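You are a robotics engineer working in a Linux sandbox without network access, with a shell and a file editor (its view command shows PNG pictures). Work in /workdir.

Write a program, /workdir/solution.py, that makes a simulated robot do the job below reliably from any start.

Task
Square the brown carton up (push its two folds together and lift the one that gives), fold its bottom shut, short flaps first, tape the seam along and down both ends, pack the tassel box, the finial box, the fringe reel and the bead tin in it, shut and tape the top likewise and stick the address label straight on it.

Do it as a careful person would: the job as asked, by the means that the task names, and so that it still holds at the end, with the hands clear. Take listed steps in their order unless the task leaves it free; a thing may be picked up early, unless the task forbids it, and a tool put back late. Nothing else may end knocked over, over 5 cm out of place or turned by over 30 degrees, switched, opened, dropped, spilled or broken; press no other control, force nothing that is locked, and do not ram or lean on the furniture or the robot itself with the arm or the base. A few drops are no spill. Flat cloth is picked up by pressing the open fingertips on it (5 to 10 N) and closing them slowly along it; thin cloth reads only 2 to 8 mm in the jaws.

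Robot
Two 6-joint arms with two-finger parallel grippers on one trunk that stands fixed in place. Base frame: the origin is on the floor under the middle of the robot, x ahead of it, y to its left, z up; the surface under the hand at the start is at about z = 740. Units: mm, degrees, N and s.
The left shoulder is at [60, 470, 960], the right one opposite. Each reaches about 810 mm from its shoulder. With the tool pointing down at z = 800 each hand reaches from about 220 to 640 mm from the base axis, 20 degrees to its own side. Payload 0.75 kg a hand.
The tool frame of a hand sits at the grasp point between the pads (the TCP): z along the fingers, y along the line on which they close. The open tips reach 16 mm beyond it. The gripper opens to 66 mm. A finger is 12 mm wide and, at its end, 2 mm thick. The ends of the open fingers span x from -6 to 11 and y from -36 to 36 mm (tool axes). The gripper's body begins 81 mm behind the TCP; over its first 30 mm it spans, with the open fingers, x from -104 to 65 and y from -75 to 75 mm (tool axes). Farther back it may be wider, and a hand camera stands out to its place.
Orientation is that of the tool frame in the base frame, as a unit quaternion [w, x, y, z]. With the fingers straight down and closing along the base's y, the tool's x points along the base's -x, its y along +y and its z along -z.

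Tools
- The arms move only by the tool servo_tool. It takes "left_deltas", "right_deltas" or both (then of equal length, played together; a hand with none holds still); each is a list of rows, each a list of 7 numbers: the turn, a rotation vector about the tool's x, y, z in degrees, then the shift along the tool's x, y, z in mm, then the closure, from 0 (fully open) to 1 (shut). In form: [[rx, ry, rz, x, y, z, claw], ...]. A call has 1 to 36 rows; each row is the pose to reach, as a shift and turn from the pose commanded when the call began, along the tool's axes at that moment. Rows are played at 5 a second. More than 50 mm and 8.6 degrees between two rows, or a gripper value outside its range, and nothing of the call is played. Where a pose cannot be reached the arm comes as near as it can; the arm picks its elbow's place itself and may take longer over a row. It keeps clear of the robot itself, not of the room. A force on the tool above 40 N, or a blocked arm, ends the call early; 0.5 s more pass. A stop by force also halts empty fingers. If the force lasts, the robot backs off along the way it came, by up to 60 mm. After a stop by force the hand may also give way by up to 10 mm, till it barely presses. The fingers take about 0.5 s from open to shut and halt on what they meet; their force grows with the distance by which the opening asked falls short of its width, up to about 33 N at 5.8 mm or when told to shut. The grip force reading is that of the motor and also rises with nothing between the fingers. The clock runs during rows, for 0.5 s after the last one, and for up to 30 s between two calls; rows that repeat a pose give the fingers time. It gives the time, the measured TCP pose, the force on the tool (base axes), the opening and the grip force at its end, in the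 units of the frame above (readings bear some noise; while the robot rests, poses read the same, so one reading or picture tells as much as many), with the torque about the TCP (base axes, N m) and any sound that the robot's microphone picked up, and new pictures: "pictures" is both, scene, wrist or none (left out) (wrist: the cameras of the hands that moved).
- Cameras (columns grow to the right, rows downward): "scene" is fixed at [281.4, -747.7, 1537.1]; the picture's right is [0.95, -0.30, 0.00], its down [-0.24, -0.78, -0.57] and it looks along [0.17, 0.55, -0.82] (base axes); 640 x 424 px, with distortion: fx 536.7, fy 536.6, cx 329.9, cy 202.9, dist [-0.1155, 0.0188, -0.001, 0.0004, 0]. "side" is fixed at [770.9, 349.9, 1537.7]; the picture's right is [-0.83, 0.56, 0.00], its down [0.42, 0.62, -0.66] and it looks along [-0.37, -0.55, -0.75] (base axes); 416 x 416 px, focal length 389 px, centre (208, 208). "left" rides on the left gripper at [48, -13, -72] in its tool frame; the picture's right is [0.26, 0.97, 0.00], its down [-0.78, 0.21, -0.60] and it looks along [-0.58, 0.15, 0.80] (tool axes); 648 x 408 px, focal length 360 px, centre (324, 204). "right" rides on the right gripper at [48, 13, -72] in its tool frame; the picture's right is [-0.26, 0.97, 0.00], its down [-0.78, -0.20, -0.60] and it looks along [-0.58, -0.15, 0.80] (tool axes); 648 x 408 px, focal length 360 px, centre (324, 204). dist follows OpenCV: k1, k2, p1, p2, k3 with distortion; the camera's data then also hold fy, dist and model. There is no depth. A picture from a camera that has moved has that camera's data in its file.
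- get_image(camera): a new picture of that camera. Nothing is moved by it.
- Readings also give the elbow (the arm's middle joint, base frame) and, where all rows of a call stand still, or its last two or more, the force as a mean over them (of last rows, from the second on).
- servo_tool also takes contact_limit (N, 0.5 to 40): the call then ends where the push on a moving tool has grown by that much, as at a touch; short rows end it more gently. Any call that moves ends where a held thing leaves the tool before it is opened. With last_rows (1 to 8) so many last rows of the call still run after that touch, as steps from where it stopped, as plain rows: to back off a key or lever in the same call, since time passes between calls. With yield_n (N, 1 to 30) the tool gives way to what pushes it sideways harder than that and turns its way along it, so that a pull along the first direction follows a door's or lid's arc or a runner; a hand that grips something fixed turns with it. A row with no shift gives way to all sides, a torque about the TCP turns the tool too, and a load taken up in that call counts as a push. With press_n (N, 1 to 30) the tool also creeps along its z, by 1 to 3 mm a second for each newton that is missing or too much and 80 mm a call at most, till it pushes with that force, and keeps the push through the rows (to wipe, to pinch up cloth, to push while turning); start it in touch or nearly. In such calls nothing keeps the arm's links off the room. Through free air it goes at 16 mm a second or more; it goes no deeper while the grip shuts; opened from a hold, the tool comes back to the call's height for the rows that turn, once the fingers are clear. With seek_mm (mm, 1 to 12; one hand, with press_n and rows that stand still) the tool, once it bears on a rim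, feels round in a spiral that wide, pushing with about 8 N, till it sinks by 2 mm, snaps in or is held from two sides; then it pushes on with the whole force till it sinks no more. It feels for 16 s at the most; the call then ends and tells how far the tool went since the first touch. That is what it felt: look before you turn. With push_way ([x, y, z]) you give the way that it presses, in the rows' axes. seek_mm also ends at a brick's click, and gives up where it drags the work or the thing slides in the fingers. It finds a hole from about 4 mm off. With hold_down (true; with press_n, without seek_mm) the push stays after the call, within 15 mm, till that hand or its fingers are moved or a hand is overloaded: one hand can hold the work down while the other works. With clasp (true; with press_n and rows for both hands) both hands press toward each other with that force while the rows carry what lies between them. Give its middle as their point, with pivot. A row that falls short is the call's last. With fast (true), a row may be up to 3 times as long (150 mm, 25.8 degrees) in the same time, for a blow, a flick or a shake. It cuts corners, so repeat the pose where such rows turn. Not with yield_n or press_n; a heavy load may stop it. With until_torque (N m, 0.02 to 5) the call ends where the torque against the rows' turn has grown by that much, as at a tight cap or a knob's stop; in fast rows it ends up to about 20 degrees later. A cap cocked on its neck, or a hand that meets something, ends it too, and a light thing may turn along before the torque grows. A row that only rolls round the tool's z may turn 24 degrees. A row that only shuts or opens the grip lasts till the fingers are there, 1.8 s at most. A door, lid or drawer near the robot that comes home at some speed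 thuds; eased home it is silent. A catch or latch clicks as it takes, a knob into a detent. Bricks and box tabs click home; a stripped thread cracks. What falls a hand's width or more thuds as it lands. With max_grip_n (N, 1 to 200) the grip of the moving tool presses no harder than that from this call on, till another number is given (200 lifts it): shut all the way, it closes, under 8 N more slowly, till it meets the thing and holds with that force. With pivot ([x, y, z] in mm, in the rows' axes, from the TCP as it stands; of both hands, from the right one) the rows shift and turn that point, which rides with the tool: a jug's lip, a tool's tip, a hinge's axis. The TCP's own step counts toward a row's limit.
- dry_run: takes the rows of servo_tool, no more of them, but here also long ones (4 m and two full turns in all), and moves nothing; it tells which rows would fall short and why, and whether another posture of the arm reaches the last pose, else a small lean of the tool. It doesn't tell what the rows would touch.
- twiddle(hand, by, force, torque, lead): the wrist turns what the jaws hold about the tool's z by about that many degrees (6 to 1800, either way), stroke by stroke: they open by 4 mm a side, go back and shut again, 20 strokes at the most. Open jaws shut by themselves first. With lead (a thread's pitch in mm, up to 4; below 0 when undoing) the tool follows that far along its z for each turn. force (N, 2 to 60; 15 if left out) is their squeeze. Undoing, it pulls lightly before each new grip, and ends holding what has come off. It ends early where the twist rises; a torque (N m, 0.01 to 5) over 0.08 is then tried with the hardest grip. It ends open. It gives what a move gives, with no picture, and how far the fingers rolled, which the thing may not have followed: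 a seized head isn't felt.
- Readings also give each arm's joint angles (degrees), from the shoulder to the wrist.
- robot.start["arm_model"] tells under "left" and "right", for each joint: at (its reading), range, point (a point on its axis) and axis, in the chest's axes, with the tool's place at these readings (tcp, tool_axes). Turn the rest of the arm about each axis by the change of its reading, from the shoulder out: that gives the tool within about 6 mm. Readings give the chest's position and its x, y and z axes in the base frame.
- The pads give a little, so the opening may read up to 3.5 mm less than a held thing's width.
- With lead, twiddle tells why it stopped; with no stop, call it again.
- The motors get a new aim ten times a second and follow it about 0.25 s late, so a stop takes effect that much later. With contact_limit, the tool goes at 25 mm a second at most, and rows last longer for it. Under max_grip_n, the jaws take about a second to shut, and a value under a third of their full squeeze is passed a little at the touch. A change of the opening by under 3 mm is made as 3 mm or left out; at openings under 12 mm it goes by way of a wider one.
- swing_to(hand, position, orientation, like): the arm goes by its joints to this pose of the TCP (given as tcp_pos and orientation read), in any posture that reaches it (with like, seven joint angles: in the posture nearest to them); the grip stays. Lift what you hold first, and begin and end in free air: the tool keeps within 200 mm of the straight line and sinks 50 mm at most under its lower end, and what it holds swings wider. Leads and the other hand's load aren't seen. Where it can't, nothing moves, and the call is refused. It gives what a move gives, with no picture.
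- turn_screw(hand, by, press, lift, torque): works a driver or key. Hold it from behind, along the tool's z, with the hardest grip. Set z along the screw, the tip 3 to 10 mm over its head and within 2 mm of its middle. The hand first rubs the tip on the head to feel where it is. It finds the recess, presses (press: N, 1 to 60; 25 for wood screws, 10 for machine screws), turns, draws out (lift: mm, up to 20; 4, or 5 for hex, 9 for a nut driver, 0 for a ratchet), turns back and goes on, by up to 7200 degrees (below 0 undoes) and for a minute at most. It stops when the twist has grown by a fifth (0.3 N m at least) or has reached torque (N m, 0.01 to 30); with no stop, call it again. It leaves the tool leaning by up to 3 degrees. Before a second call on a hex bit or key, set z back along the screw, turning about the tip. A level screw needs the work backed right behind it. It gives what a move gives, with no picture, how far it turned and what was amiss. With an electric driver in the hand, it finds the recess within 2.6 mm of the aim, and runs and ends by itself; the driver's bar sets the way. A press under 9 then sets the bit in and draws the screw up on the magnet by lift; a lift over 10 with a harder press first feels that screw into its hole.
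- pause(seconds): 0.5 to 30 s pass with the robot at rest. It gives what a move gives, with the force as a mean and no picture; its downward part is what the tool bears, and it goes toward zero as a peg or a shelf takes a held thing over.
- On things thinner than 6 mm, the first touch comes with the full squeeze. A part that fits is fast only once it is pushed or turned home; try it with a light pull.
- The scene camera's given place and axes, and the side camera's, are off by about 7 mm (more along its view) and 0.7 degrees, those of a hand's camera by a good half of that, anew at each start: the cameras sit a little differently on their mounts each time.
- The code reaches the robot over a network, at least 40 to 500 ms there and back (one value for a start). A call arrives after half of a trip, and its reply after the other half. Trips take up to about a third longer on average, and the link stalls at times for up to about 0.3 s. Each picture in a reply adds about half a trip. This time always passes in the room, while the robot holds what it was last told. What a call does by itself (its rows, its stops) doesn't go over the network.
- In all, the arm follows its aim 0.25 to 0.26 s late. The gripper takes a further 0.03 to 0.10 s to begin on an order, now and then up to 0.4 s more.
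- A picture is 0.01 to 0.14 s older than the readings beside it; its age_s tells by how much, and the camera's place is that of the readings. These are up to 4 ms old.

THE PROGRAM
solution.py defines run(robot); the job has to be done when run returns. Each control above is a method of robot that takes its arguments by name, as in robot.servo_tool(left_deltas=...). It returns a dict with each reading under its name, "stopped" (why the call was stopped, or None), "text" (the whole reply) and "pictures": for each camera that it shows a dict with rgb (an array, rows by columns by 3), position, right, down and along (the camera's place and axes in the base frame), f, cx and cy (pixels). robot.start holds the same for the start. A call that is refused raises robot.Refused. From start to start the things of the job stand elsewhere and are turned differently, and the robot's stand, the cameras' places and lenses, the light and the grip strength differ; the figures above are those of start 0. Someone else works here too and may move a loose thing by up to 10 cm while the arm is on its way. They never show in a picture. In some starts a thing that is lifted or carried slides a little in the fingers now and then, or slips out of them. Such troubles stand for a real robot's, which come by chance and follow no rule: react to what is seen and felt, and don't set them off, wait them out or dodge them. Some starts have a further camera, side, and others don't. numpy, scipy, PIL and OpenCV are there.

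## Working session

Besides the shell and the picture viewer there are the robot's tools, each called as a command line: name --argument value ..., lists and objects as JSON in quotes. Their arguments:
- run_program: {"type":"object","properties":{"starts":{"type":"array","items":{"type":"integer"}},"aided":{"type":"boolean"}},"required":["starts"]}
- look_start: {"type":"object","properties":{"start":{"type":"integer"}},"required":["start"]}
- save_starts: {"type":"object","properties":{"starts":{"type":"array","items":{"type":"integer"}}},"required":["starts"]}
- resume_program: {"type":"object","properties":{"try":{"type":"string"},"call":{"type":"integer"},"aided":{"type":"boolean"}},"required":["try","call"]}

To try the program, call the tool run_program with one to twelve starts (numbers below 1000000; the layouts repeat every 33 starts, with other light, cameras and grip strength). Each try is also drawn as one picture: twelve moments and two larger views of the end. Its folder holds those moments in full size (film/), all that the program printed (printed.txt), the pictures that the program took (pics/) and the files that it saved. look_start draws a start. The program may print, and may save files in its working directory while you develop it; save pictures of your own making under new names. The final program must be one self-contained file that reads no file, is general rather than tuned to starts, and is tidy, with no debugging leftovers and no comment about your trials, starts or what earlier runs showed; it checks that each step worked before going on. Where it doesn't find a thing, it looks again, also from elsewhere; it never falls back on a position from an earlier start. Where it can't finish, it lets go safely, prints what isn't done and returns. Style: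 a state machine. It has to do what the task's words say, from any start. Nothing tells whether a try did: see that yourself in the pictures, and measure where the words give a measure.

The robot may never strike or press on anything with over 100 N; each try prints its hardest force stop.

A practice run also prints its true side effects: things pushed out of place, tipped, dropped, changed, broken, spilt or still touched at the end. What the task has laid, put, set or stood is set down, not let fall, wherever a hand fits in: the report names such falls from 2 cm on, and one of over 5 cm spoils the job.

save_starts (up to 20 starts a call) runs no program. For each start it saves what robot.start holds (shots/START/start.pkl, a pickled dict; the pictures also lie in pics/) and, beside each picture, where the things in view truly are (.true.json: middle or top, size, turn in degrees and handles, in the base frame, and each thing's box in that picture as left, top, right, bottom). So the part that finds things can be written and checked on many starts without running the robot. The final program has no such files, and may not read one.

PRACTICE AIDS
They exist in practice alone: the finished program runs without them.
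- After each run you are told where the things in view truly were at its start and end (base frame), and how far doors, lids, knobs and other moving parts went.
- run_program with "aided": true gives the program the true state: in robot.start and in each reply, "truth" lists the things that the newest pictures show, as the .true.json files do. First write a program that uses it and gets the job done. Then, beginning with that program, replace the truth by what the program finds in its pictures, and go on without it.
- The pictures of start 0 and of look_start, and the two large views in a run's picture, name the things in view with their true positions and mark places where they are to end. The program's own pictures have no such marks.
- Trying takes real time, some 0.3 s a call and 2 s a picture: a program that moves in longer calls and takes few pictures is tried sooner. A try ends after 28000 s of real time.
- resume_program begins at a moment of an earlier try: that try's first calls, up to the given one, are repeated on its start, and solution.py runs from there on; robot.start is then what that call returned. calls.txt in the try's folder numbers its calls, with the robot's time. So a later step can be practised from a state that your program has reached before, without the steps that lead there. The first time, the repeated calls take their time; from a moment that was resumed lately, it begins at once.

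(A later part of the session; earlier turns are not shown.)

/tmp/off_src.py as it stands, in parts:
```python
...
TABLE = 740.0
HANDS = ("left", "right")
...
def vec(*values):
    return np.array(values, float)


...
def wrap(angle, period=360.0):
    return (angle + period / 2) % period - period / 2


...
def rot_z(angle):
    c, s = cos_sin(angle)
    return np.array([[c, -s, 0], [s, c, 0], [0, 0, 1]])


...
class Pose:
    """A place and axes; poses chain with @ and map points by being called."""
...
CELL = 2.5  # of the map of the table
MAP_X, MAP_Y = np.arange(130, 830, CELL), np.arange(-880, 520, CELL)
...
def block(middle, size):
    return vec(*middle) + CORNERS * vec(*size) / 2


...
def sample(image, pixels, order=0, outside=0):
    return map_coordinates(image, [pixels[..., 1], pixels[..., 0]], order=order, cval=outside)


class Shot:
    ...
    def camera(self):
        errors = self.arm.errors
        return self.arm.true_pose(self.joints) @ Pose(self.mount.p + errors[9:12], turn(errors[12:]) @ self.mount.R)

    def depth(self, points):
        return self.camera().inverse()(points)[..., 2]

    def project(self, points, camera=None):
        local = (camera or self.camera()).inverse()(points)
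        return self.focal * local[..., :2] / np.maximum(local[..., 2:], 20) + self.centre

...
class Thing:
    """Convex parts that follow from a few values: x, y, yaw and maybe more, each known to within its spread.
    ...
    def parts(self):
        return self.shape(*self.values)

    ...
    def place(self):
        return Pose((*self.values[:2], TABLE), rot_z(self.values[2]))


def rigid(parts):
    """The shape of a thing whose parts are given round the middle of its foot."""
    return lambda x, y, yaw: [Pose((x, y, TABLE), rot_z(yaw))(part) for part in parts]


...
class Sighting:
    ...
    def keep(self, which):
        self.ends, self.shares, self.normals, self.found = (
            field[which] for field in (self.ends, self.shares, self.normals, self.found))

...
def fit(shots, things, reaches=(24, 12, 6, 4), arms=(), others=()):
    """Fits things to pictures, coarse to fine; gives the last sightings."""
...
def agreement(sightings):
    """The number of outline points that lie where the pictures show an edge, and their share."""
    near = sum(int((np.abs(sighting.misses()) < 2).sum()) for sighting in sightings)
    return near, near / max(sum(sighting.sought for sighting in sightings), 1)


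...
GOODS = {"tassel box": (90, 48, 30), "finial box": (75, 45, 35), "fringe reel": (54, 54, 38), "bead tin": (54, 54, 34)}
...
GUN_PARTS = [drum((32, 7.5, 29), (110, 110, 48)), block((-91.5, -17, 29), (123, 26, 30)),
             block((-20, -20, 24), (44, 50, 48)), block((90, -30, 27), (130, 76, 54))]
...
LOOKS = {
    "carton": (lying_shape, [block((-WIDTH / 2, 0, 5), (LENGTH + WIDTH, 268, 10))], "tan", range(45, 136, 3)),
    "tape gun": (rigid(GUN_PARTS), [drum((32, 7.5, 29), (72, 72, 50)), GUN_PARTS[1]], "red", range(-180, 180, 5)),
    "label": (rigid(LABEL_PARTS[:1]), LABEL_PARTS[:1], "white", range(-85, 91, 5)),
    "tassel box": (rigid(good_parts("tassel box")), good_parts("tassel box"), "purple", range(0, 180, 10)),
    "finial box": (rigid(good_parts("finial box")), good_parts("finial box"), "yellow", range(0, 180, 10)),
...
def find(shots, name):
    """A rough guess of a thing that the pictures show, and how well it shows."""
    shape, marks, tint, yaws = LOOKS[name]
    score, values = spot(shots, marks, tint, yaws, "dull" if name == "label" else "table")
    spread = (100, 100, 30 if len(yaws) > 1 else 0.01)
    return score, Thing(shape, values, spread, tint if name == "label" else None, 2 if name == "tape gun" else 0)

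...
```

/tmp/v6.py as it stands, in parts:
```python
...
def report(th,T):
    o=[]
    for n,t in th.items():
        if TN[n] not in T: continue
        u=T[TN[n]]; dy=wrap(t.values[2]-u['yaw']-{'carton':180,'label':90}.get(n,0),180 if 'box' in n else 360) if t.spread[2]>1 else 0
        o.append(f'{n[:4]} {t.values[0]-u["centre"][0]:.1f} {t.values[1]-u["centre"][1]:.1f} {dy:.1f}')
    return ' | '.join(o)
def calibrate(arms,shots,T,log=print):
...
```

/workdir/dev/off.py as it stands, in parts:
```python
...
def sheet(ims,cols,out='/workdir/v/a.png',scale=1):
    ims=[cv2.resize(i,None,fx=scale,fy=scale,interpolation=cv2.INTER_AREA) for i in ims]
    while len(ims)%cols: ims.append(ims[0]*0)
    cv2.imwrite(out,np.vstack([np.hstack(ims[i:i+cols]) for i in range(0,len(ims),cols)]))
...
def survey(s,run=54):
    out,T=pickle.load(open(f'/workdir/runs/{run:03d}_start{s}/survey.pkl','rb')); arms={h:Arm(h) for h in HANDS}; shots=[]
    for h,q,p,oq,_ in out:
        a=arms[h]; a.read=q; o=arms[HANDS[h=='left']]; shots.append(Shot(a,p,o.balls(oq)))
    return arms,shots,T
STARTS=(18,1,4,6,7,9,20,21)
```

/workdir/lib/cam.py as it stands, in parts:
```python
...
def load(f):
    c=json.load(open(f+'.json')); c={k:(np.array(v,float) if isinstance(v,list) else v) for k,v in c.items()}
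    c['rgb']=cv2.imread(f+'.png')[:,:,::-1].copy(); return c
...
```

View /workdir/v/a.png

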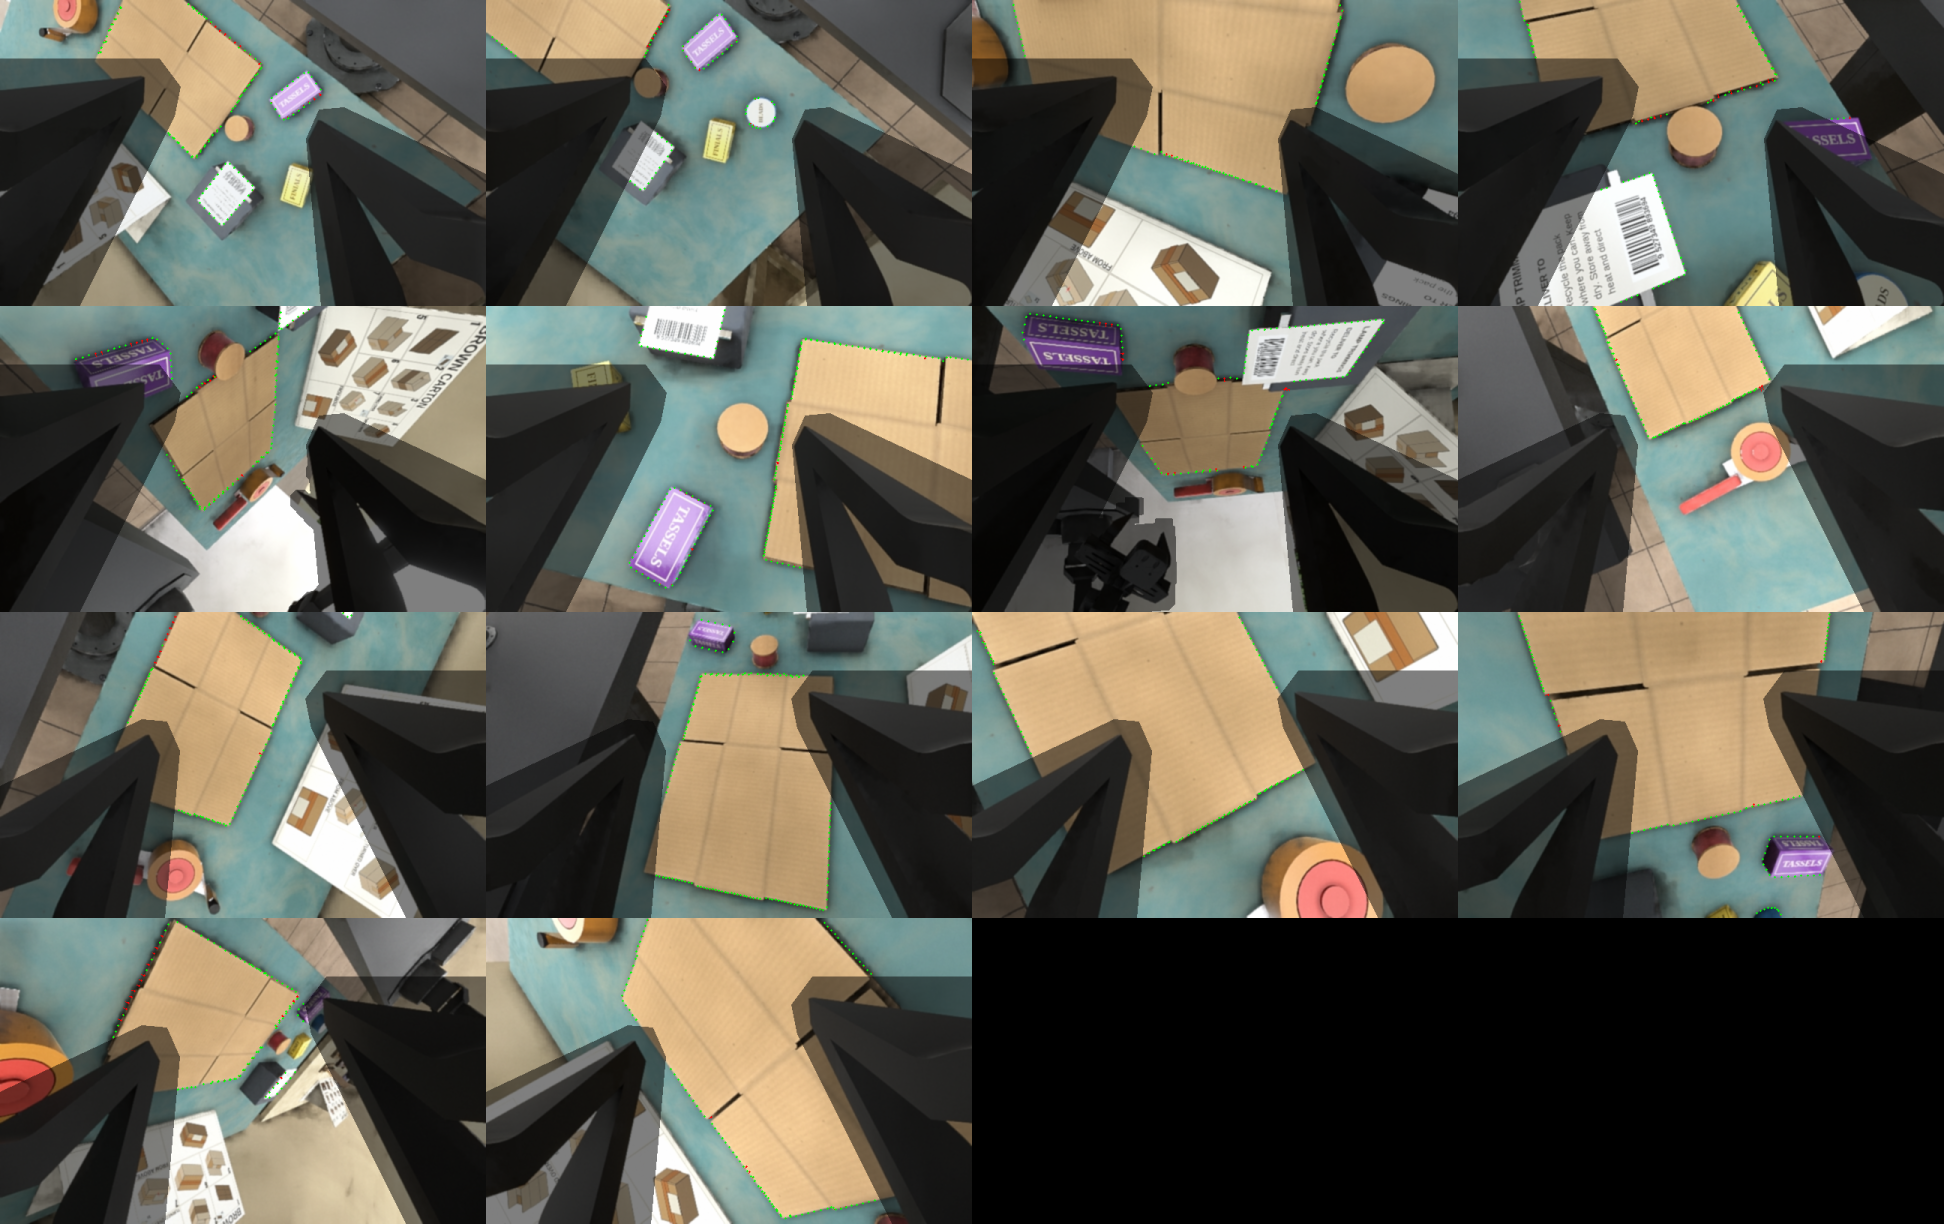

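```bash
cd /workdir; python3 /tmp/v6.py 4 6 7 9 20 21 | grep -v "^     \["
```

```text
4
   left (740, 0.8654970760233918) cart -0.8 -5.0 -1.2 | tass -0.0 -0.6 -0.4 | frin 2.5 -3.8 0.0 | bead 1.4 -2.9 0.0 | labe 1.3 -4.5 -0.2
   right (630, 0.9752321981424149) cart -8.1 -4.3 -1.2
   both (1568, 0.8995983935742972) cart -6.9 -6.1 -1.3 | tass -4.5 -3.5 -1.2 | frin -0.3 -6.5 0.0 | bead -2.0 -5.0 0.0 | labe -2.3 -6.9 -0.6
   cpu 6
6
   left (730, 0.7891891891891892) cart -2.4 -3.7 -0.4 | tass -1.2 -3.9 -0.7 | bead -0.4 -4.3 0.0 | labe -1.2 -6.3 -0.2
   right (570, 0.7755102040816326) cart -13.4 6.3 1.6
   both (1390, 0.7726514730405781) cart -2.5 -2.7 -0.0 | tass -1.1 -3.0 -0.6 | bead -0.6 -3.5 0.0 | labe -1.5 -5.1 -0.2
   cpu 5
7
   left (901, 0.8680154142581888) cart 0.0 -2.6 0.0 | tass 0.6 -1.1 -0.8 | frin 1.2 -2.1 0.0 | bead 0.5 -1.3 0.0 | labe 1.3 -2.8 -0.0
   right (638, 0.9382352941176471) cart 1.0 -0.0 0.2
   both (1646, 0.8844707146695325) cart 1.9 -0.4 0.1 | tass 2.3 -0.0 -0.4 | frin 2.8 -0.5 0.0 | bead 1.4 0.4 0.0 | labe 2.6 -0.8 0.2
   cpu 6
9
   left (693, 0.8124267291910903) cart 6.1 1.6 -0.5 | tass 4.9 1.7 -0.2 | frin 5.0 1.5 0.0 | bead 5.8 1.4 0.0 | labe 4.5 2.6 -0.5
   right (546, 0.8863636363636364) cart -3.6 -5.8 -1.1
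   both (1483, 0.8312780269058296) cart -3.5 -3.8 -1.1 | tass -1.6 -3.3 -1.3 | frin 1.0 -2.6 0.0 | bead 0.1 -5.2 0.0 | labe -2.6 -5.3 -1.2
   cpu 6
20
   left (847, 0.8295788442703232) cart -9.6 -2.2 0.0 | frin -6.5 -2.6 0.0 | bead -7.4 -1.4 0.0 | labe -6.8 -4.4 -0.1
   right (585, 0.9390048154093098) cart 4.0 -0.0 0.5
   both (1511, 0.8729058347775852) cart 0.7 2.6 0.9 | frin 0.3 2.2 0.0 | bead -0.4 0.4 0.0 | labe -0.9 2.5 0.9
   cpu 5
21
   left (652, 0.8534031413612565) cart 13.9 7.6 1.3 | frin 9.1 8.5 0.0 | bead 6.6 8.2 0.0
   right (570, 0.9047619047619048) cart 0.2 -6.8 -0.7
   both (1238, 0.8699929725931131) cart -1.9 -3.2 -0.2 | frin -1.3 -4.8 0.0 | bead -0.5 -3.7 0.0
   cpu 5
```

```bash
cd /workdir; cat > /tmp/v7.py <<'E'
__name__='x'
exec(open('/tmp/v6.py').read())
ims=[]; keep={}
for s in STARTS:
    arms,shots,T=survey(s); th,S=calibrate(arms,shots,T,lambda *a:None); o=[]
    steep=[x for x in shots if x.camera().R[2,2]<-0.75]
    for n in LOOKS:
        sc,t=find(steep,n); o.append(f'{n[:4]} {sc:.2f}')
        if n not in th: th[n]=t
        else: o[-1]+='(%.0f)'%np.linalg.norm(t.values[:2]-th[n].values[:2])
    S=fit(shots,list(th.values()),(12,6,4),list(arms.values()))
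    print(s,len(steep),*o); print('   ',report(th,T),'agree',[round(agreement([x for x in S if x.thing is t])[1],2) for t in th.values()])
    keep[s]=({h:a.errors for h,a in arms.items()},{n:t.values for n,t in th.items()})
    grid=np.stack([*np.meshgrid(MAP_X,MAP_Y),np.full((len(MAP_Y),len(MAP_X)),TABLE)],-1); acc=np.zeros(grid.shape); cnt=np.zeros(grid.shape[:2])
    for x in steep:
        p=x.project(grid); seen=sample(x.free,p)&(x.depth(grid)>30); w=seen*1.
        acc+=np.stack([sample(x.rgb[...,c],p,1) for c in (2,1,0)],-1)*w[...,None]; cnt+=w
    im=(acc/np.maximum(cnt,1e-3)[...,None]*255).astype(np.uint8); im=np.ascontiguousarray(im.transpose(1,0,2)[::-1,::-1])
    px=lambda P:np.round(np.stack([(MAP_Y[-1]-P[...,1])/CELL,(MAP_X[-1]-P[...,0])/CELL],-1)).astype(np.int32)
    for (x,y,az),c in (((400,-135,131),(0,0,255)),((362,-75,112),(255,0,0))):
        cv2.polylines(im,[cv2.convexHull(px(Pose((x,y,0),rot_z(az))(block((0,0,0),(247,177,1)))))],True,c)
    for y in range(-800,501,100): cv2.line(im,*map(tuple,px(vec((130,y),(145 if y else 200,y))).tolist()),(255,255,255))
    cv2.putText(im,str(s),(3,15),0,0.5,(0,255,255)); ims.append(im)
pickle.dump(keep,open('/tmp/cal54.pkl','wb'))
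sheet(ims,3)
E
python3 /tmp/v7.py
```

```text
18 10 cart 0.95(1) tape 0.46 labe 0.93(1) tass 0.62(4) fini 0.82 frin 0.65 bead 0.99(2)
    cart -3.8 -1.6 -0.5 | tass -1.3 -1.0 -0.1 | bead 1.0 -1.3 0.0 | labe -1.8 -3.0 -0.2 | tape -3.2 0.4 -0.0 | fini -0.6 -2.6 -1.2 | frin -1.8 -2.3 0.0 agree [0.92, 0.86, 0.72, 0.89, 0.75, 0.87, 0.92]
1 10 cart 0.86(2) tape 0.32 labe 0.94(0) tass 0.62(4) fini 0.87 frin 0.78(1) bead 0.98(1)
    cart 4.4 -2.0 0.1 | tass 4.6 -2.0 0.2 | frin 3.3 -1.5 0.0 | bead 3.7 -2.6 0.0 | labe 3.3 -2.8 -0.1 | tape 7.9 1.4 -0.3 | fini 4.0 -2.5 -0.1 agree [0.93, 0.81, 0.87, 0.69, 0.9, 0.66, 0.96]
4 10 cart 0.95(0) tape 0.50 labe 0.92(1) tass 0.46(3) fini 0.68 frin 0.89(3) bead 0.87(2)
    cart -6.7 -6.5 -1.4 | tass -4.4 -4.1 -0.9 | frin -0.2 -6.9 0.0 | bead -1.7 -5.4 0.0 | labe -2.1 -7.4 -0.6 | tape -9.0 -2.6 -0.4 | fini -1.4 -5.0 -0.6 agree [0.91, 0.8, 0.95, 0.85, 0.92, 0.54, 0.94]
6 10 cart 0.61(6) tape 0.26 labe 0.94(1) tass 0.59(1) fini 0.19 frin 0.60 bead 0.72(295)
    cart -2.4 -2.7 -0.0 | tass -1.0 -3.0 -0.7 | bead -0.3 -3.7 0.0 | labe -1.3 -5.2 -0.2 | tape -194.4 25.6 -177.5 | fini 5.5 -20.1 -53.2 | frin -1.5 -3.1 0.0 agree [0.77, 0.85, 0.7, 0.9, 0.42, 0.21, 0.9]
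7 10 cart 0.92(7) tape 0.41 labe 0.97(2) tass 0.67(1) fini 0.57 frin 0.78(1) bead 0.96(1)
    cart 1.7 -0.5 0.1 | tass 2.0 -0.1 -0.5 | frin 2.5 -0.6 0.0 | bead 1.1 0.3 0.0 | labe 2.4 -1.0 0.2 | tape 5.5 1.5 -0.7 | fini 3.1 -0.6 0.0 agree [0.91, 0.87, 0.92, 0.73, 0.92, 0.61, 1.0]
9 10 cart 0.84(3) tape 0.45 labe 0.89(2) tass 0.79(0) fini 0.59 frin 0.63(1) bead 0.77(3)
    cart -3.5 -3.9 -1.1 | tass -1.5 -3.4 -1.4 | frin 1.0 -2.7 0.0 | bead 0.1 -5.2 0.0 | labe -2.7 -5.5 -1.2 | tape -6.0 -1.0 -0.7 | fini 1.8 -3.7 -0.9 agree [0.81, 0.89, 0.78, 0.86, 0.94, 0.56, 0.88]
20 10 cart 0.86(4) tape 0.47 labe 0.88(2) tass 0.46 fini 0.07 frin 0.85(1) bead 0.72(249)
    cart 0.6 2.6 0.9 | frin 0.1 2.4 0.0 | bead -0.7 0.4 0.0 | labe -1.1 2.6 0.9 | tape 7.1 5.3 2.0 | tass -0.1 1.3 -0.0 | fini -6.6 -57.5 71.1 agree [0.93, 0.92, 0.6, 0.86, 0.64, 0.9, 0.0]
21 10 cart 0.84(5) tape 0.42 labe 0.58 tass 0.55 fini 0.07 frin 0.76(4) bead 0.84(2)
    cart -1.8 -2.9 -0.2 | frin -1.0 -4.4 0.0 | bead -0.3 -3.4 0.0 | tape -1.3 -1.2 -0.1 | labe 143.3 114.4 83.0 | tass 0.0 -2.5 -0.8 | fini 2.8 -2.0 -0.4 agree [0.92, 0.86, 0.79, 0.63, 0.33, 0.88, 0.96]
```

View /workdir/v/a.png

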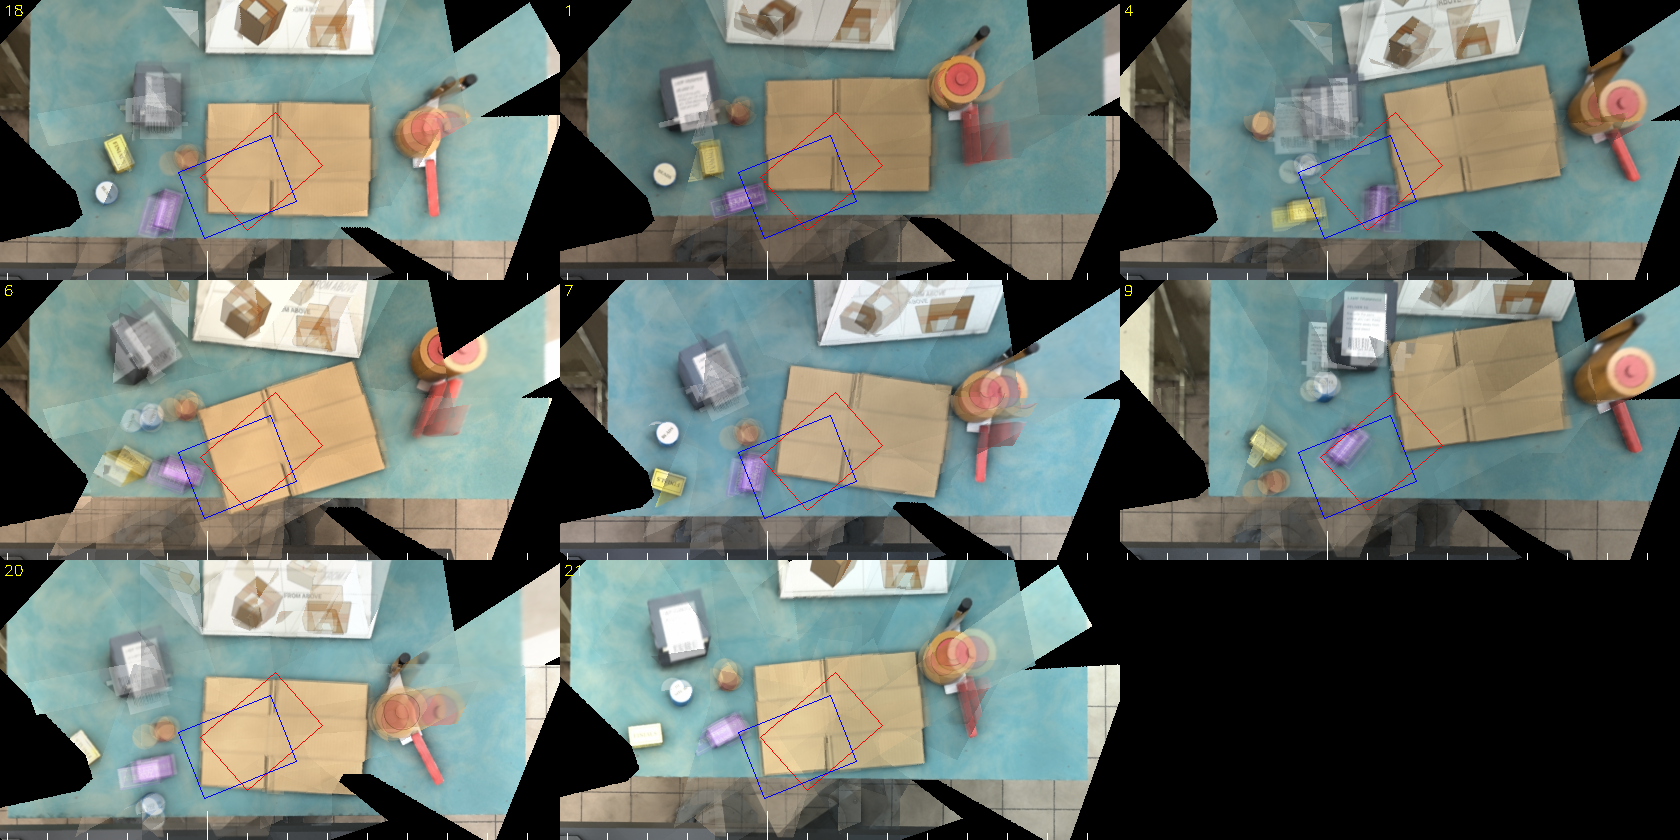

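```bash
cd /workdir; ls runs/013_start18 runs/014_start18 | head -50; cat dev/e1.py | head -60
```

```text
runs/013_start18:
calls.txt
d0081_side_dragged.jpg
d0085_side_70.jpg
d0087_side_92.jpg
d0089_side_press.jpg
d0090_scene_press.jpg
d0092_side_leftoff.jpg
d0094_side_120.jpg
d0096_side_145.jpg
d0098_side_165.jpg
d0100_side_100.jpg
d0102_side_off.jpg
film
film.png
pics
printed.txt
solution.py
st102.pkl
st83.pkl
st85.pkl
st87.pkl
st92.pkl
st94.pkl
st96.pkl
st98.pkl

runs/014_start18:
calls.txt
d0086_side_15.jpg
d0088_side_40.jpg
d0090_side_70.jpg
d0092_side_92.jpg
d0094_side_press.jpg
d0095_scene_press.jpg
d0097_side_leftoff.jpg
d0099_side_120.jpg
film
film.png
pics
printed.txt
solution.py
st84.pkl
st86.pkl
st88.pkl
st90.pkl
st92.pkl
st97.pkl
st99.pkl
def run(robot):
    d=Dev(robot,state=(7,16)); r=d.r; L,R=r.left,r.right
    X=435; yl=5; yh=-235
    R0=aim(90,10)
    r.go(R,Way(R.joints_for(tip_at((X,yh-185,860),R0))),tip_at((X,yh-185,760),R0)); r.go(R,tip_at((X,yh-185,745),R0),speed=40); d.show(['right'])
    r.go(R,tip_at((X,yh-130,745),R0),speed=60); d.pic('side',tag='pushed')
    c=vec(*d.T['brown carton']['centre']); X=c[0]; yl=c[1]+120; yh=c[1]-120
    RL=aim(-90,25); RR=aim(90,35)
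    def both(l,rr,**k): r.move({'left':Way(tip_at(l,RL),**k),'right':Way(tip_at(rr,RR))},speed=60)
    r.move({'left':Way(L.joints_for(tip_at((X-15,yl+15,860),RL)))})
    for z in (770,750,747,744):
        both((X-15,yl+15,z),(X,yh-185,z)); d.show(tag=str(z))
    both((X-15,yl+15,747),(X,yh-185,747)); d.save()
    both((X-15,yl+1,747),(X,yh-163,747)); d.show(); d.pic('right','side',tag='push')
    for th0,th1 in ((2,12),(12,30),(30,60),(60,90),(90,110)):
        r.go(R,*[tip_at((X,yh-160*np.cos(np.radians(t))+3,743+160*np.sin(np.radians(t))),RR) for t in np.linspace(th0,th1,8)[1:]]); d.show(['right']); d.pic('side',tag=str(th1)); d.save()
    r.go(R,R.aimed.shifted(vec(0,-200,30)),speed=75); d.pic('scene','side',tag='off')
    d.spy.pause(seconds=10); d.pic('side',tag='later')
```

```bash
cd /workdir; for r in 013 014 015; do echo "## $r"; awk '/^def run/{f=1} f' runs/${r}_start18/solution.py; done; grep -v "^   !" runs/013_start18/printed.txt | head -12 | cut -c1-220; echo; grep -v "^   !" runs/007_start18/printed.txt | cut -c1-200 | tail -24
```

```text
## 013
def run(robot):
    d=Dev(robot,state=(12,75)); r=d.r; L,R=r.left,r.right
    RL=aim(-85,38,-90)
    r.go(L,L.aimed.shifted(vec(-30,20,20)),L.aimed.shifted(vec(-50,40,140)))
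    R0=aim(90,0)
    r.go(R,tip_at((447,-200,900),R0),tip_at((447,-200,790),R0))
    r.go(R,Way(tip_at((447,-200,752),R0),push=(0,0,-8)),speed=60)
    r.go(R,Way(tip_at((355,-305,752),R0),push=(0,0,-8)),speed=60); d.show(['right'])
    r.go(R,R.pose.shifted(vec(0,10,130))); d.pic('side',tag='dragged')
    C=frame(d); A=C.yaw
    RL=aim(-85+A,38,-90); RR=aim(90+A,25,90)
    r.go(L,tip_at(C((-10,135,860)),RL),tip_at(C((-10,135,760)),RL),tip_at(C((-10,124,744)),RL))
    def at(t,k=8,z=0,lean=25):
        RR=aim(90+A,lean,90); low=C((0,-120-170*np.cos(np.radians(t))+k,738+170*np.sin(np.radians(t))+z))
        return tip_at(low+RR[:,1]*30*np.sign(RR[2,1]),RR)
    r.go(R,Way(R.joints_for(at(34,-20,70)),gap=60),at(34,-20),at(34)); d.save()
    def arc(th0,th1,**k):
        r.go(R,*[at(t,**k) for t in np.linspace(th0,th1,5)[1:]]); d.show(); d.pic('side',tag=str(th1)); d.save()
    arc(34,70,k=10);arc(70,92,k=12,z=-4)
    r.go(R,Way(at(92,8,-10,10),push=(0,0,-14))); d.show(); d.pic('side','scene',tag='press')
    r.go(L,L.aimed.shifted(vec(-30,60,20)),L.aimed.shifted(vec(-80,200,160))); d.pic('side',tag='leftoff'); d.save()
    for t0,t1 in((92,120),(120,145),(145,165)):
        r.go(R,*[Way(at(t,8,3,3),push=(0,0,-14)) for t in np.linspace(t0,t1,5)[1:]]); d.show(['right']); d.pic('side',tag=str(t1)); d.save()
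    r.go(R,*[Way(at(t,8,6,3)) for t in np.linspace(165,100,8)[1:]]); d.pic('side',tag='100')
    r.go(R,R.aimed.shifted(vec(0,-40,50)),speed=75); d.pic('side',tag='off'); d.save()


## 014
def run(robot):
    d=Dev(robot,state=(13,83)); r=d.r; L,R=r.left,r.right
    C=frame(d); A=C.yaw
    def at(t,k=8,z=0,lean=25):
        RR=aim(90+A,lean,90); low=C((0,-120-170*np.cos(np.radians(t))+k,738+170*np.sin(np.radians(t))+z))
        return tip_at(low+RR[:,1]*30*np.sign(RR[2,1]),RR)
    r.go(R,at(2,-15,60),at(2,-15,5),at(2,8,5),speed=60); d.show(); d.save()
    def arc(th0,th1,**k):
        r.go(R,*[at(t,**k) for t in np.linspace(th0,th1,5)[1:]]); d.show(); d.pic('side',tag=str(th1)); d.save()
    arc(2,15,k=10,z=5)
    arc(15,40,k=10,z=3)
    if d.T['brown carton left wall']['now']<10: return
    arc(40,70,k=10);arc(70,92,k=12,z=-4)
    r.go(R,Way(at(92,8,-10,10),push=(0,0,-10))); d.show(); d.pic('side','scene',tag='press')
    r.go(L,L.aimed.shifted(vec(-30,60,20)),L.aimed.shifted(vec(-80,200,160))); d.pic('side',tag='leftoff'); d.save()
    for t0,t1 in((92,120),(120,145),(145,165)):
        r.go(R,*[Way(at(t,8,3,3),push=(0,0,-10)) for t in np.linspace(t0,t1,5)[1:]]); d.show(['right']); d.pic('side',tag=str(t1)); d.save()
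    r.go(R,*[Way(at(t,8,6,3)) for t in np.linspace(165,100,8)[1:]]); d.pic('side',tag='100')
    r.go(R,R.aimed.shifted(vec(0,-40,50)),speed=75); d.pic('side',tag='off'); d.save()


## 015
def run(robot):
    d=Dev(robot,state=(14,99)); r=d.r; L,R=r.left,r.right
    r.go(R,Way(R.aimed.shifted(vec(0,15,-18)),push=(0,0,-10))); d.show(['right']); d.pic('side',tag='135')
    for i in range(4):
        r.go(R,Way(R.aimed.shifted(vec(0,-20,14)))); d.show(['right']); d.pic('side',tag='back')
    r.go(R,R.aimed.shifted(vec(0,-40,50)),speed=75); d.pic('side',tag='off'); d.save()
    d.spy.pause(seconds=20); d.pic('side',tag='later')


[79]  r tip [ 358.1 -302.2  753.6] err [3.  2.8 1.6] [ 0.3 -0.2  0.3] F [7.1 6.8 1.8] gap 65.8 j [ 30  22 124  -1  32 -60]
[81] dragged F [362.0, -147.0, 742.0] -91.0 0 in [317.0, -146.0, 828.0] -91.0 bb=0 bt=0 bw=177 fb=0 ft=0 lb=0 lt=0 lw=3 rb=0 rt=0 rw=3
== checkpoint 83 
[84]  l tip [356.3 -23.  746.8] err [ 2.1 -0.4  2.8] [ 0.  -0.4 -0.4] F [-4.8  5.4  3.9] gap 0.0 j [51 44 91 64 24 -1]
[84]  r tip [ 358.6 -286.7  909.9] err [-0.9  1.  -0.5] [-0.1  0.   0.1] F [-0.8 -0.7 -5.9] gap 60.1 j [ 18  -2 124  29  52   3]
[85] 70 F [362.0, -147.0, 742.0] -91.0 0 in [317.0, -146.0, 828.0] -91.0 bb=0 bt=0 bw=177 fb=0 ft=0 lb=0 lt=0 lw=3 rw=3
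== checkpoint 85 
[86]  l tip [356.  -22.7 745.8] err [ 1.9 -0.1  1.8] [ 0.1 -0.3 -0.4] F [-2.6  5.7  3.6] gap 0.0 j [51 44 91 64 24 -1]
[86]  r tip [ 359.4 -222.5  916.3] err [-1.2 -0.8 -0.3] [-0.2  0.3  0.2] F [-6.7 -5.  -0.3] gap 60.1 j [ 29   2 117  27  50  14]
[87] 92 F [362.0, -147.0, 742.0] -91.0 0 in [317.0, -146.0, 828.0] -91.0 bb=0 bt=0 bw=177 fb=0 ft=0 lb=0 lt=0 lw=3 rw=3
== checkpoint 87 
[88]  l tip [356.  -22.7 745.8] err [ 1.9 -0.1  1.8] [ 0.1 -0.3 -0.4] F [-3.3  4.6  3.8] gap 0.0 j [51 44 91 64 24 -1]

[24]  r tip [ 438.  -405.7  757.9] err [10.4 -7.7  9.9] [-0.2 -2.1 -1.2] F [ 3.1 -5.5  8.1] gap 66.0 j [ -11   33  116   53   51 -142]
[26] push F [435.0, -115.0, 742.0] -90.0 0 in [390.0, -115.0, 828.0] -90.0 bb=0 bt=0 bw=178 fb=0 ft=0 lb=0 lt=0 lw=2 rb=-0 rt=-0 rw=2
[27]  l tip [427.8   5.7 750.2] err [ 0.7 -0.3  2.2] [-0.1 -0.1  0.3] F [-8.4  9.1  3.5] gap 65.6 j [ 44  49  76  37  39 -72]
[27]  r tip [ 427.7 -388.3  775. ] err [ 0.7  0.1 -1.3] [ 0.1  0.1 -0.2] F [ 6.8 -2.6 -6.8] gap 66.0 j [  -9   30  117   51   52 -138]
[28] 12 F [438.0, -110.0, 742.0] -92.0 0 in [394.0, -108.0, 828.0] -92.0 bw=178 fb=0 lb=0 lt=0 lw=2 rb=-0 rt=-0 rw=2
== checkpoint 28 
[29]  l tip [427.9   5.5 749.8] err [ 0.9 -0.5  1.8] [-0.1 -0.1  0.3] F [-7.3  7.7  4.7] gap 65.6 j [ 44  50  76  37  39 -72]
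[29]  r tip [ 428.  -371.4  821.7] err [ 1.  -0.8 -1.3] [ 0.   0.1 -0.1] F [ 7.8 -1.5 -5. ] gap 66.0 j [  -6   22  117   49   56 -130]
[30] 30 F [438.0, -110.0, 742.0] -92.0 0 in [394.0, -109.0, 828.0] -92.0 bb=0 bw=178 fb=0 lb=0 lt=0 lw=2 rb=-0 rt=-0 rw=2
== checkpoint 30 
[31]  l tip [428.4   5.1 750.3] err [ 1.3 -0.9  2.3] [-0.2 -0.2  0.3] F [-6.1  7.   3.3] gap 65.6 j [ 44  50  75  37  39 -72]
[31]  r tip [ 426.6 -312.3  880.2] err [-0.4 -0.3 -1.3] [-0.   0.3 -0.1] F [-1.2 -0.8 -5.1] gap 66.0 j [   4   14  116   48   57 -115]
[32] 60 F [438.0, -110.0, 742.0] -92.0 0 in [394.0, -109.0, 828.0] -92.0 bb=0 bw=178 fb=0 ft=0 lb=0 lt=0 lw=2 rb=-0 rw=2
== checkpoint 32 
[33]  l tip [428.4   5.1 750.3] err [ 1.3 -0.9  2.3] [-0.2 -0.2  0.3] F [-5.5  6.3  3. ] gap 65.6 j [ 44  50  75  37  39 -72]
[33]  r tip [ 425.9 -231.5  901.6] err [-1.   0.5 -1.5] [0.  0.1 0.2] F [-8.1 -3.2  0.7] gap 66.0 j [  16   14  112   49   53 -104]
[34] 90 F [438.0, -111.0, 742.0] -92.0 0 in [394.0, -109.0, 828.0] -92.0 bb=0 bw=178 fb=0 ft=0 lb=0 lt=0 lw=2 rw=2
== checkpoint 34 
[35]  l tip [428.4   5.1 750.3] err [ 1.3 -0.9  2.3] [-0.2 -0.2  0.3] F [-5.1  5.2  3.7] gap 65.6 j [ 44  50  75  37  39 -72]
[35]  r tip [ 426.5 -178.   892.4] err [-0.5 -0.7 -0.9] [-0.4  0.1  0.1] F [-8.  -4.3  0.8] gap 66.0 j [ 24  17 108  50  48 -98]
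[36] 110 F [439.0, -111.0, 742.0] -92.0 0 in [394.0, -109.0, 828.0] -92.0 bb=0 bw=178 fb=0 ft=0 lb=0 lt=0 lw=2 rw=2
== checkpoint 36 
[39] off F [439.0, -111.0, 742.0] -92.0 0 in [394.0, -109.0, 828.0] -92.0 bw=178 fb=0 ft=0 lb=0 lt=0 lw=2 rb=-0 rw=2
[41] later F [439.0, -112.0, 742.0] -92.0 0 in [394.0, -110.0, 828.0] -92.0 bw=178 fb=0 ft=-0 lb=0 lt=0 lw=2 rb=-0 rw=2
```

```bash
cd /workdir; cat >> dev/off.py <<'E'
def calibrated(s):
    arms,shots,T=survey(s); E,V=pickle.load(open('/tmp/cal54.pkl','rb'))[s]
    for h in HANDS: arms[h].errors=E[h].copy()
    return arms,shots,T,V
E
python3 - <<'E'
exec(open('/workdir/dev/off.py').read())
np.set_printoptions(precision=2)
crops=[]
for s in STARTS:
    arms,shots,T,V=calibrated(s); off=V['fringe reel'][:2]-T['fringe reel']['centre'][:2]; row=[]
    for n,tn,z in (('fin','finial box',775),('tin','bead tin',774),('lab','address label',815)):
        o=[]; k=0
        for i,x in enumerate(shots):
            c=vec(*(T[tn]['centre'][:2]+off),z); P=c+np.array([(a,b,0) for a in range(-16,17,2) for b in range(-16,17,2)])
            p=x.project(P)
            if sample(x.free,p).all() and x.depth(c)>50 and k<3:
                hs=np.stack([sample(x.hsv[...,j],p) for j in range(3)],-1); m=np.median(hs,0); o.append(f'{i}:{m[0]:.0f},{m[1]:.2f},{m[2]:.2f}'); k+=1
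                if k<3: row.append(cv2.resize(cv2.getRectSubPix(np.uint8(x.rgb[...,::-1]*255),(110,110),tuple(x.project(c))),(150,150)))
        while len(row)%2 or len(row)<{'fin':2,'tin':4,'lab':6}[n]: row.append(np.zeros((150,150,3),np.uint8))
        print(s,n,*o,end=' | ')
    print(); crops+=row
sheet(crops,12)
E
```

```text
18 fin 0:60,0.33,0.94 2:59,0.37,0.92 11:56,0.42,0.97 | 18 tin 2:107,0.02,0.94 | 18 lab 0:201,0.02,0.95 11:183,0.00,1.00 12:72,0.02,0.88 | 
1 fin 0:48,0.40,0.87 2:48,0.41,0.89 11:52,0.53,0.91 | 1 tin 2:44,0.17,0.88 | 1 lab 0:14,0.03,0.85 2:12,0.03,0.88 11:149,0.01,0.98 | 
4 fin 0:59,0.26,0.97 2:59,0.23,0.94 5:54,0.56,0.91 | 4 tin 0:59,0.03,0.98 5:56,0.12,0.90 6:59,0.03,0.92 | 4 lab 0:201,0.01,0.96 5:132,0.02,0.88 8:193,0.04,0.79 | 
6 fin 2:51,0.21,0.97 5:57,0.17,0.98 9:58,0.04,1.00 | 6 tin 0:57,0.02,1.00 2:25,0.04,0.98 5:57,0.01,1.00 | 6 lab 0:46,0.02,0.99 2:24,0.04,0.96 11:170,0.00,1.00 | 
7 fin 2:55,0.35,0.98 | 7 tin 2:34,0.02,0.99 | 7 lab 0:321,0.02,0.97 2:311,0.02,0.98 6:218,0.02,0.99 | 
9 fin 0:60,0.23,0.99 2:59,0.25,0.99 11:54,0.55,0.88 | 9 tin 0:73,0.00,1.00 3:67,0.08,0.86 5:66,0.11,0.91 | 9 lab 0:178,0.00,1.00 4:192,0.02,0.97 8:189,0.03,0.99 | 
20 fin | 20 tin 0:44,0.03,0.97 2:43,0.03,0.97 | 20 lab 0:44,0.02,0.96 2:43,0.02,0.95 11:197,0.04,1.00 | 
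21 fin 2:60,0.03,1.00 | 21 tin 0:65,0.00,1.00 2:60,0.00,1.00 11:180,0.08,0.98 | 21 lab 0:168,0.00,1.00 2:163,0.00,1.00 11:188,0.08,1.00 | 
```

View /workdir/v/a.png

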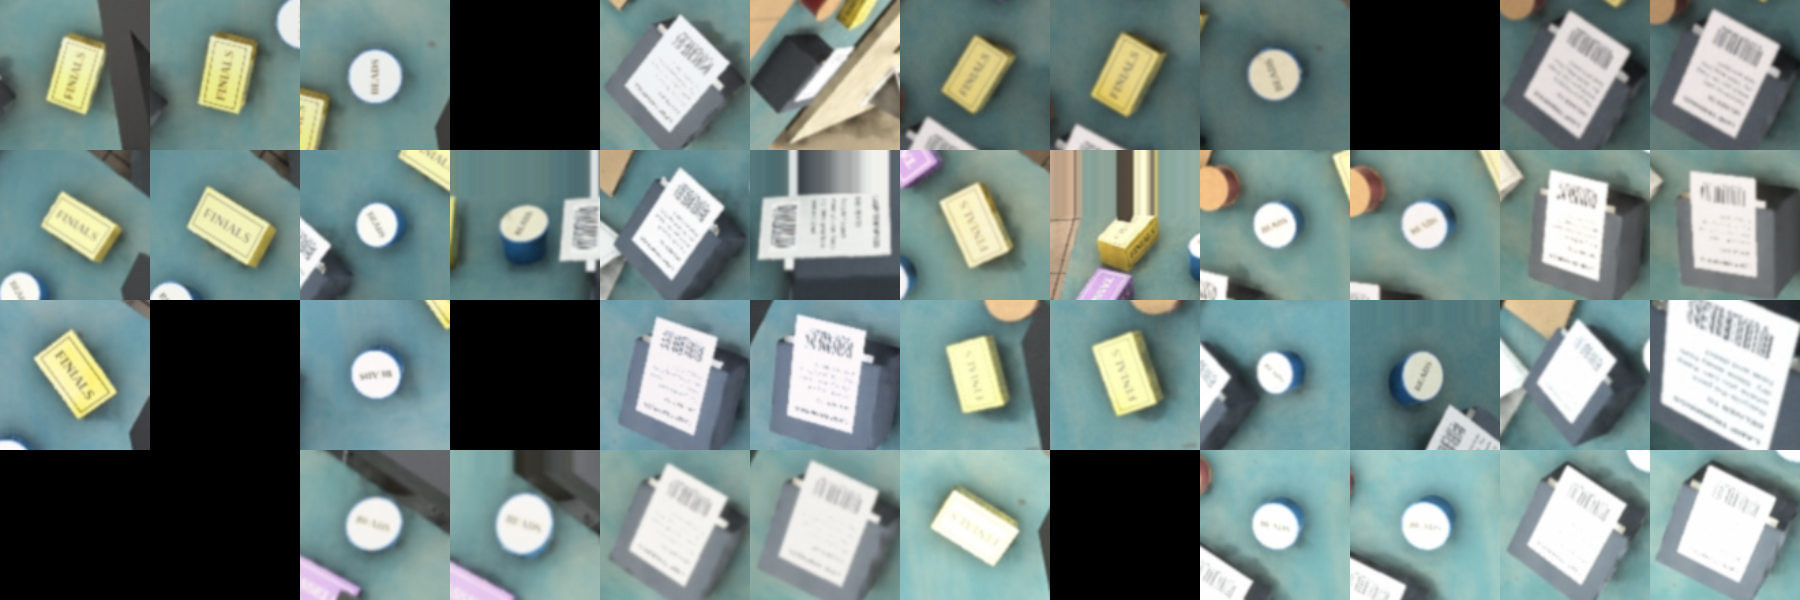

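```bash
cd /workdir; python3 - <<'E'
exec(open('/workdir/dev/off.py').read())
TN={'label':'address label','carton':'brown carton','tape gun':'red tape gun',**{g:g for g in GOODS}}
ims=[]
for s in (18,7,20,4):
    arms,shots,T,V=calibrated(s)
    A=np.array([T[TN[n]]['centre'][:2] for n in ('carton','fringe reel','tassel box')]); B=np.array([V[n][:2] for n in ('carton','fringe reel','tassel box')])
    dy=wrap(V['carton'][2]-T['brown carton']['yaw']-180); g=T['red tape gun']; p=B[0]+rot_z(dy)[:2,:2]@(g['centre'][:2]-A[0])
    t=Thing(rigid(GUN_PARTS),(*p,g['yaw']+dy)); print(s,t.values,V['tape gun'])
    k=0
    for i in (1,7,11,3,13,0):
        x=shots[i]; c=x.project(t.place((0,0,29)))
        if not(20<c[0]<628 and 10<c[1]<398) or k==3: continue
        k+=1; sc=x.depth(t.place((0,0,29)))/200
        im=cv2.resize(np.uint8(x.rgb[...,::-1]*255),None,fx=sc,fy=sc,interpolation=cv2.INTER_CUBIC)
        for part in t.parts(): cv2.polylines(im,[cv2.convexHull(np.round(((x.project(part)+.5)*sc-.5)).astype(np.int32))],True,(0,255,0))
        ims.append(cv2.getRectSubPix(im,(520,440),tuple(c*sc)))
sheet(ims,4,scale=0.9)
E
```

```text
18 [ 451.4 -534.8    4.5] [ 455.8 -532.6    5. ]
7 [ 487.2 -524.5   -3.9] [ 490.5 -522.5   -4.7]
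20 [ 413.7 -491.1   27.9] [ 414.1 -488.7   29. ]
4 [ 509.7 -675.4   23.6] [ 517.  -670.6   24.6]
```

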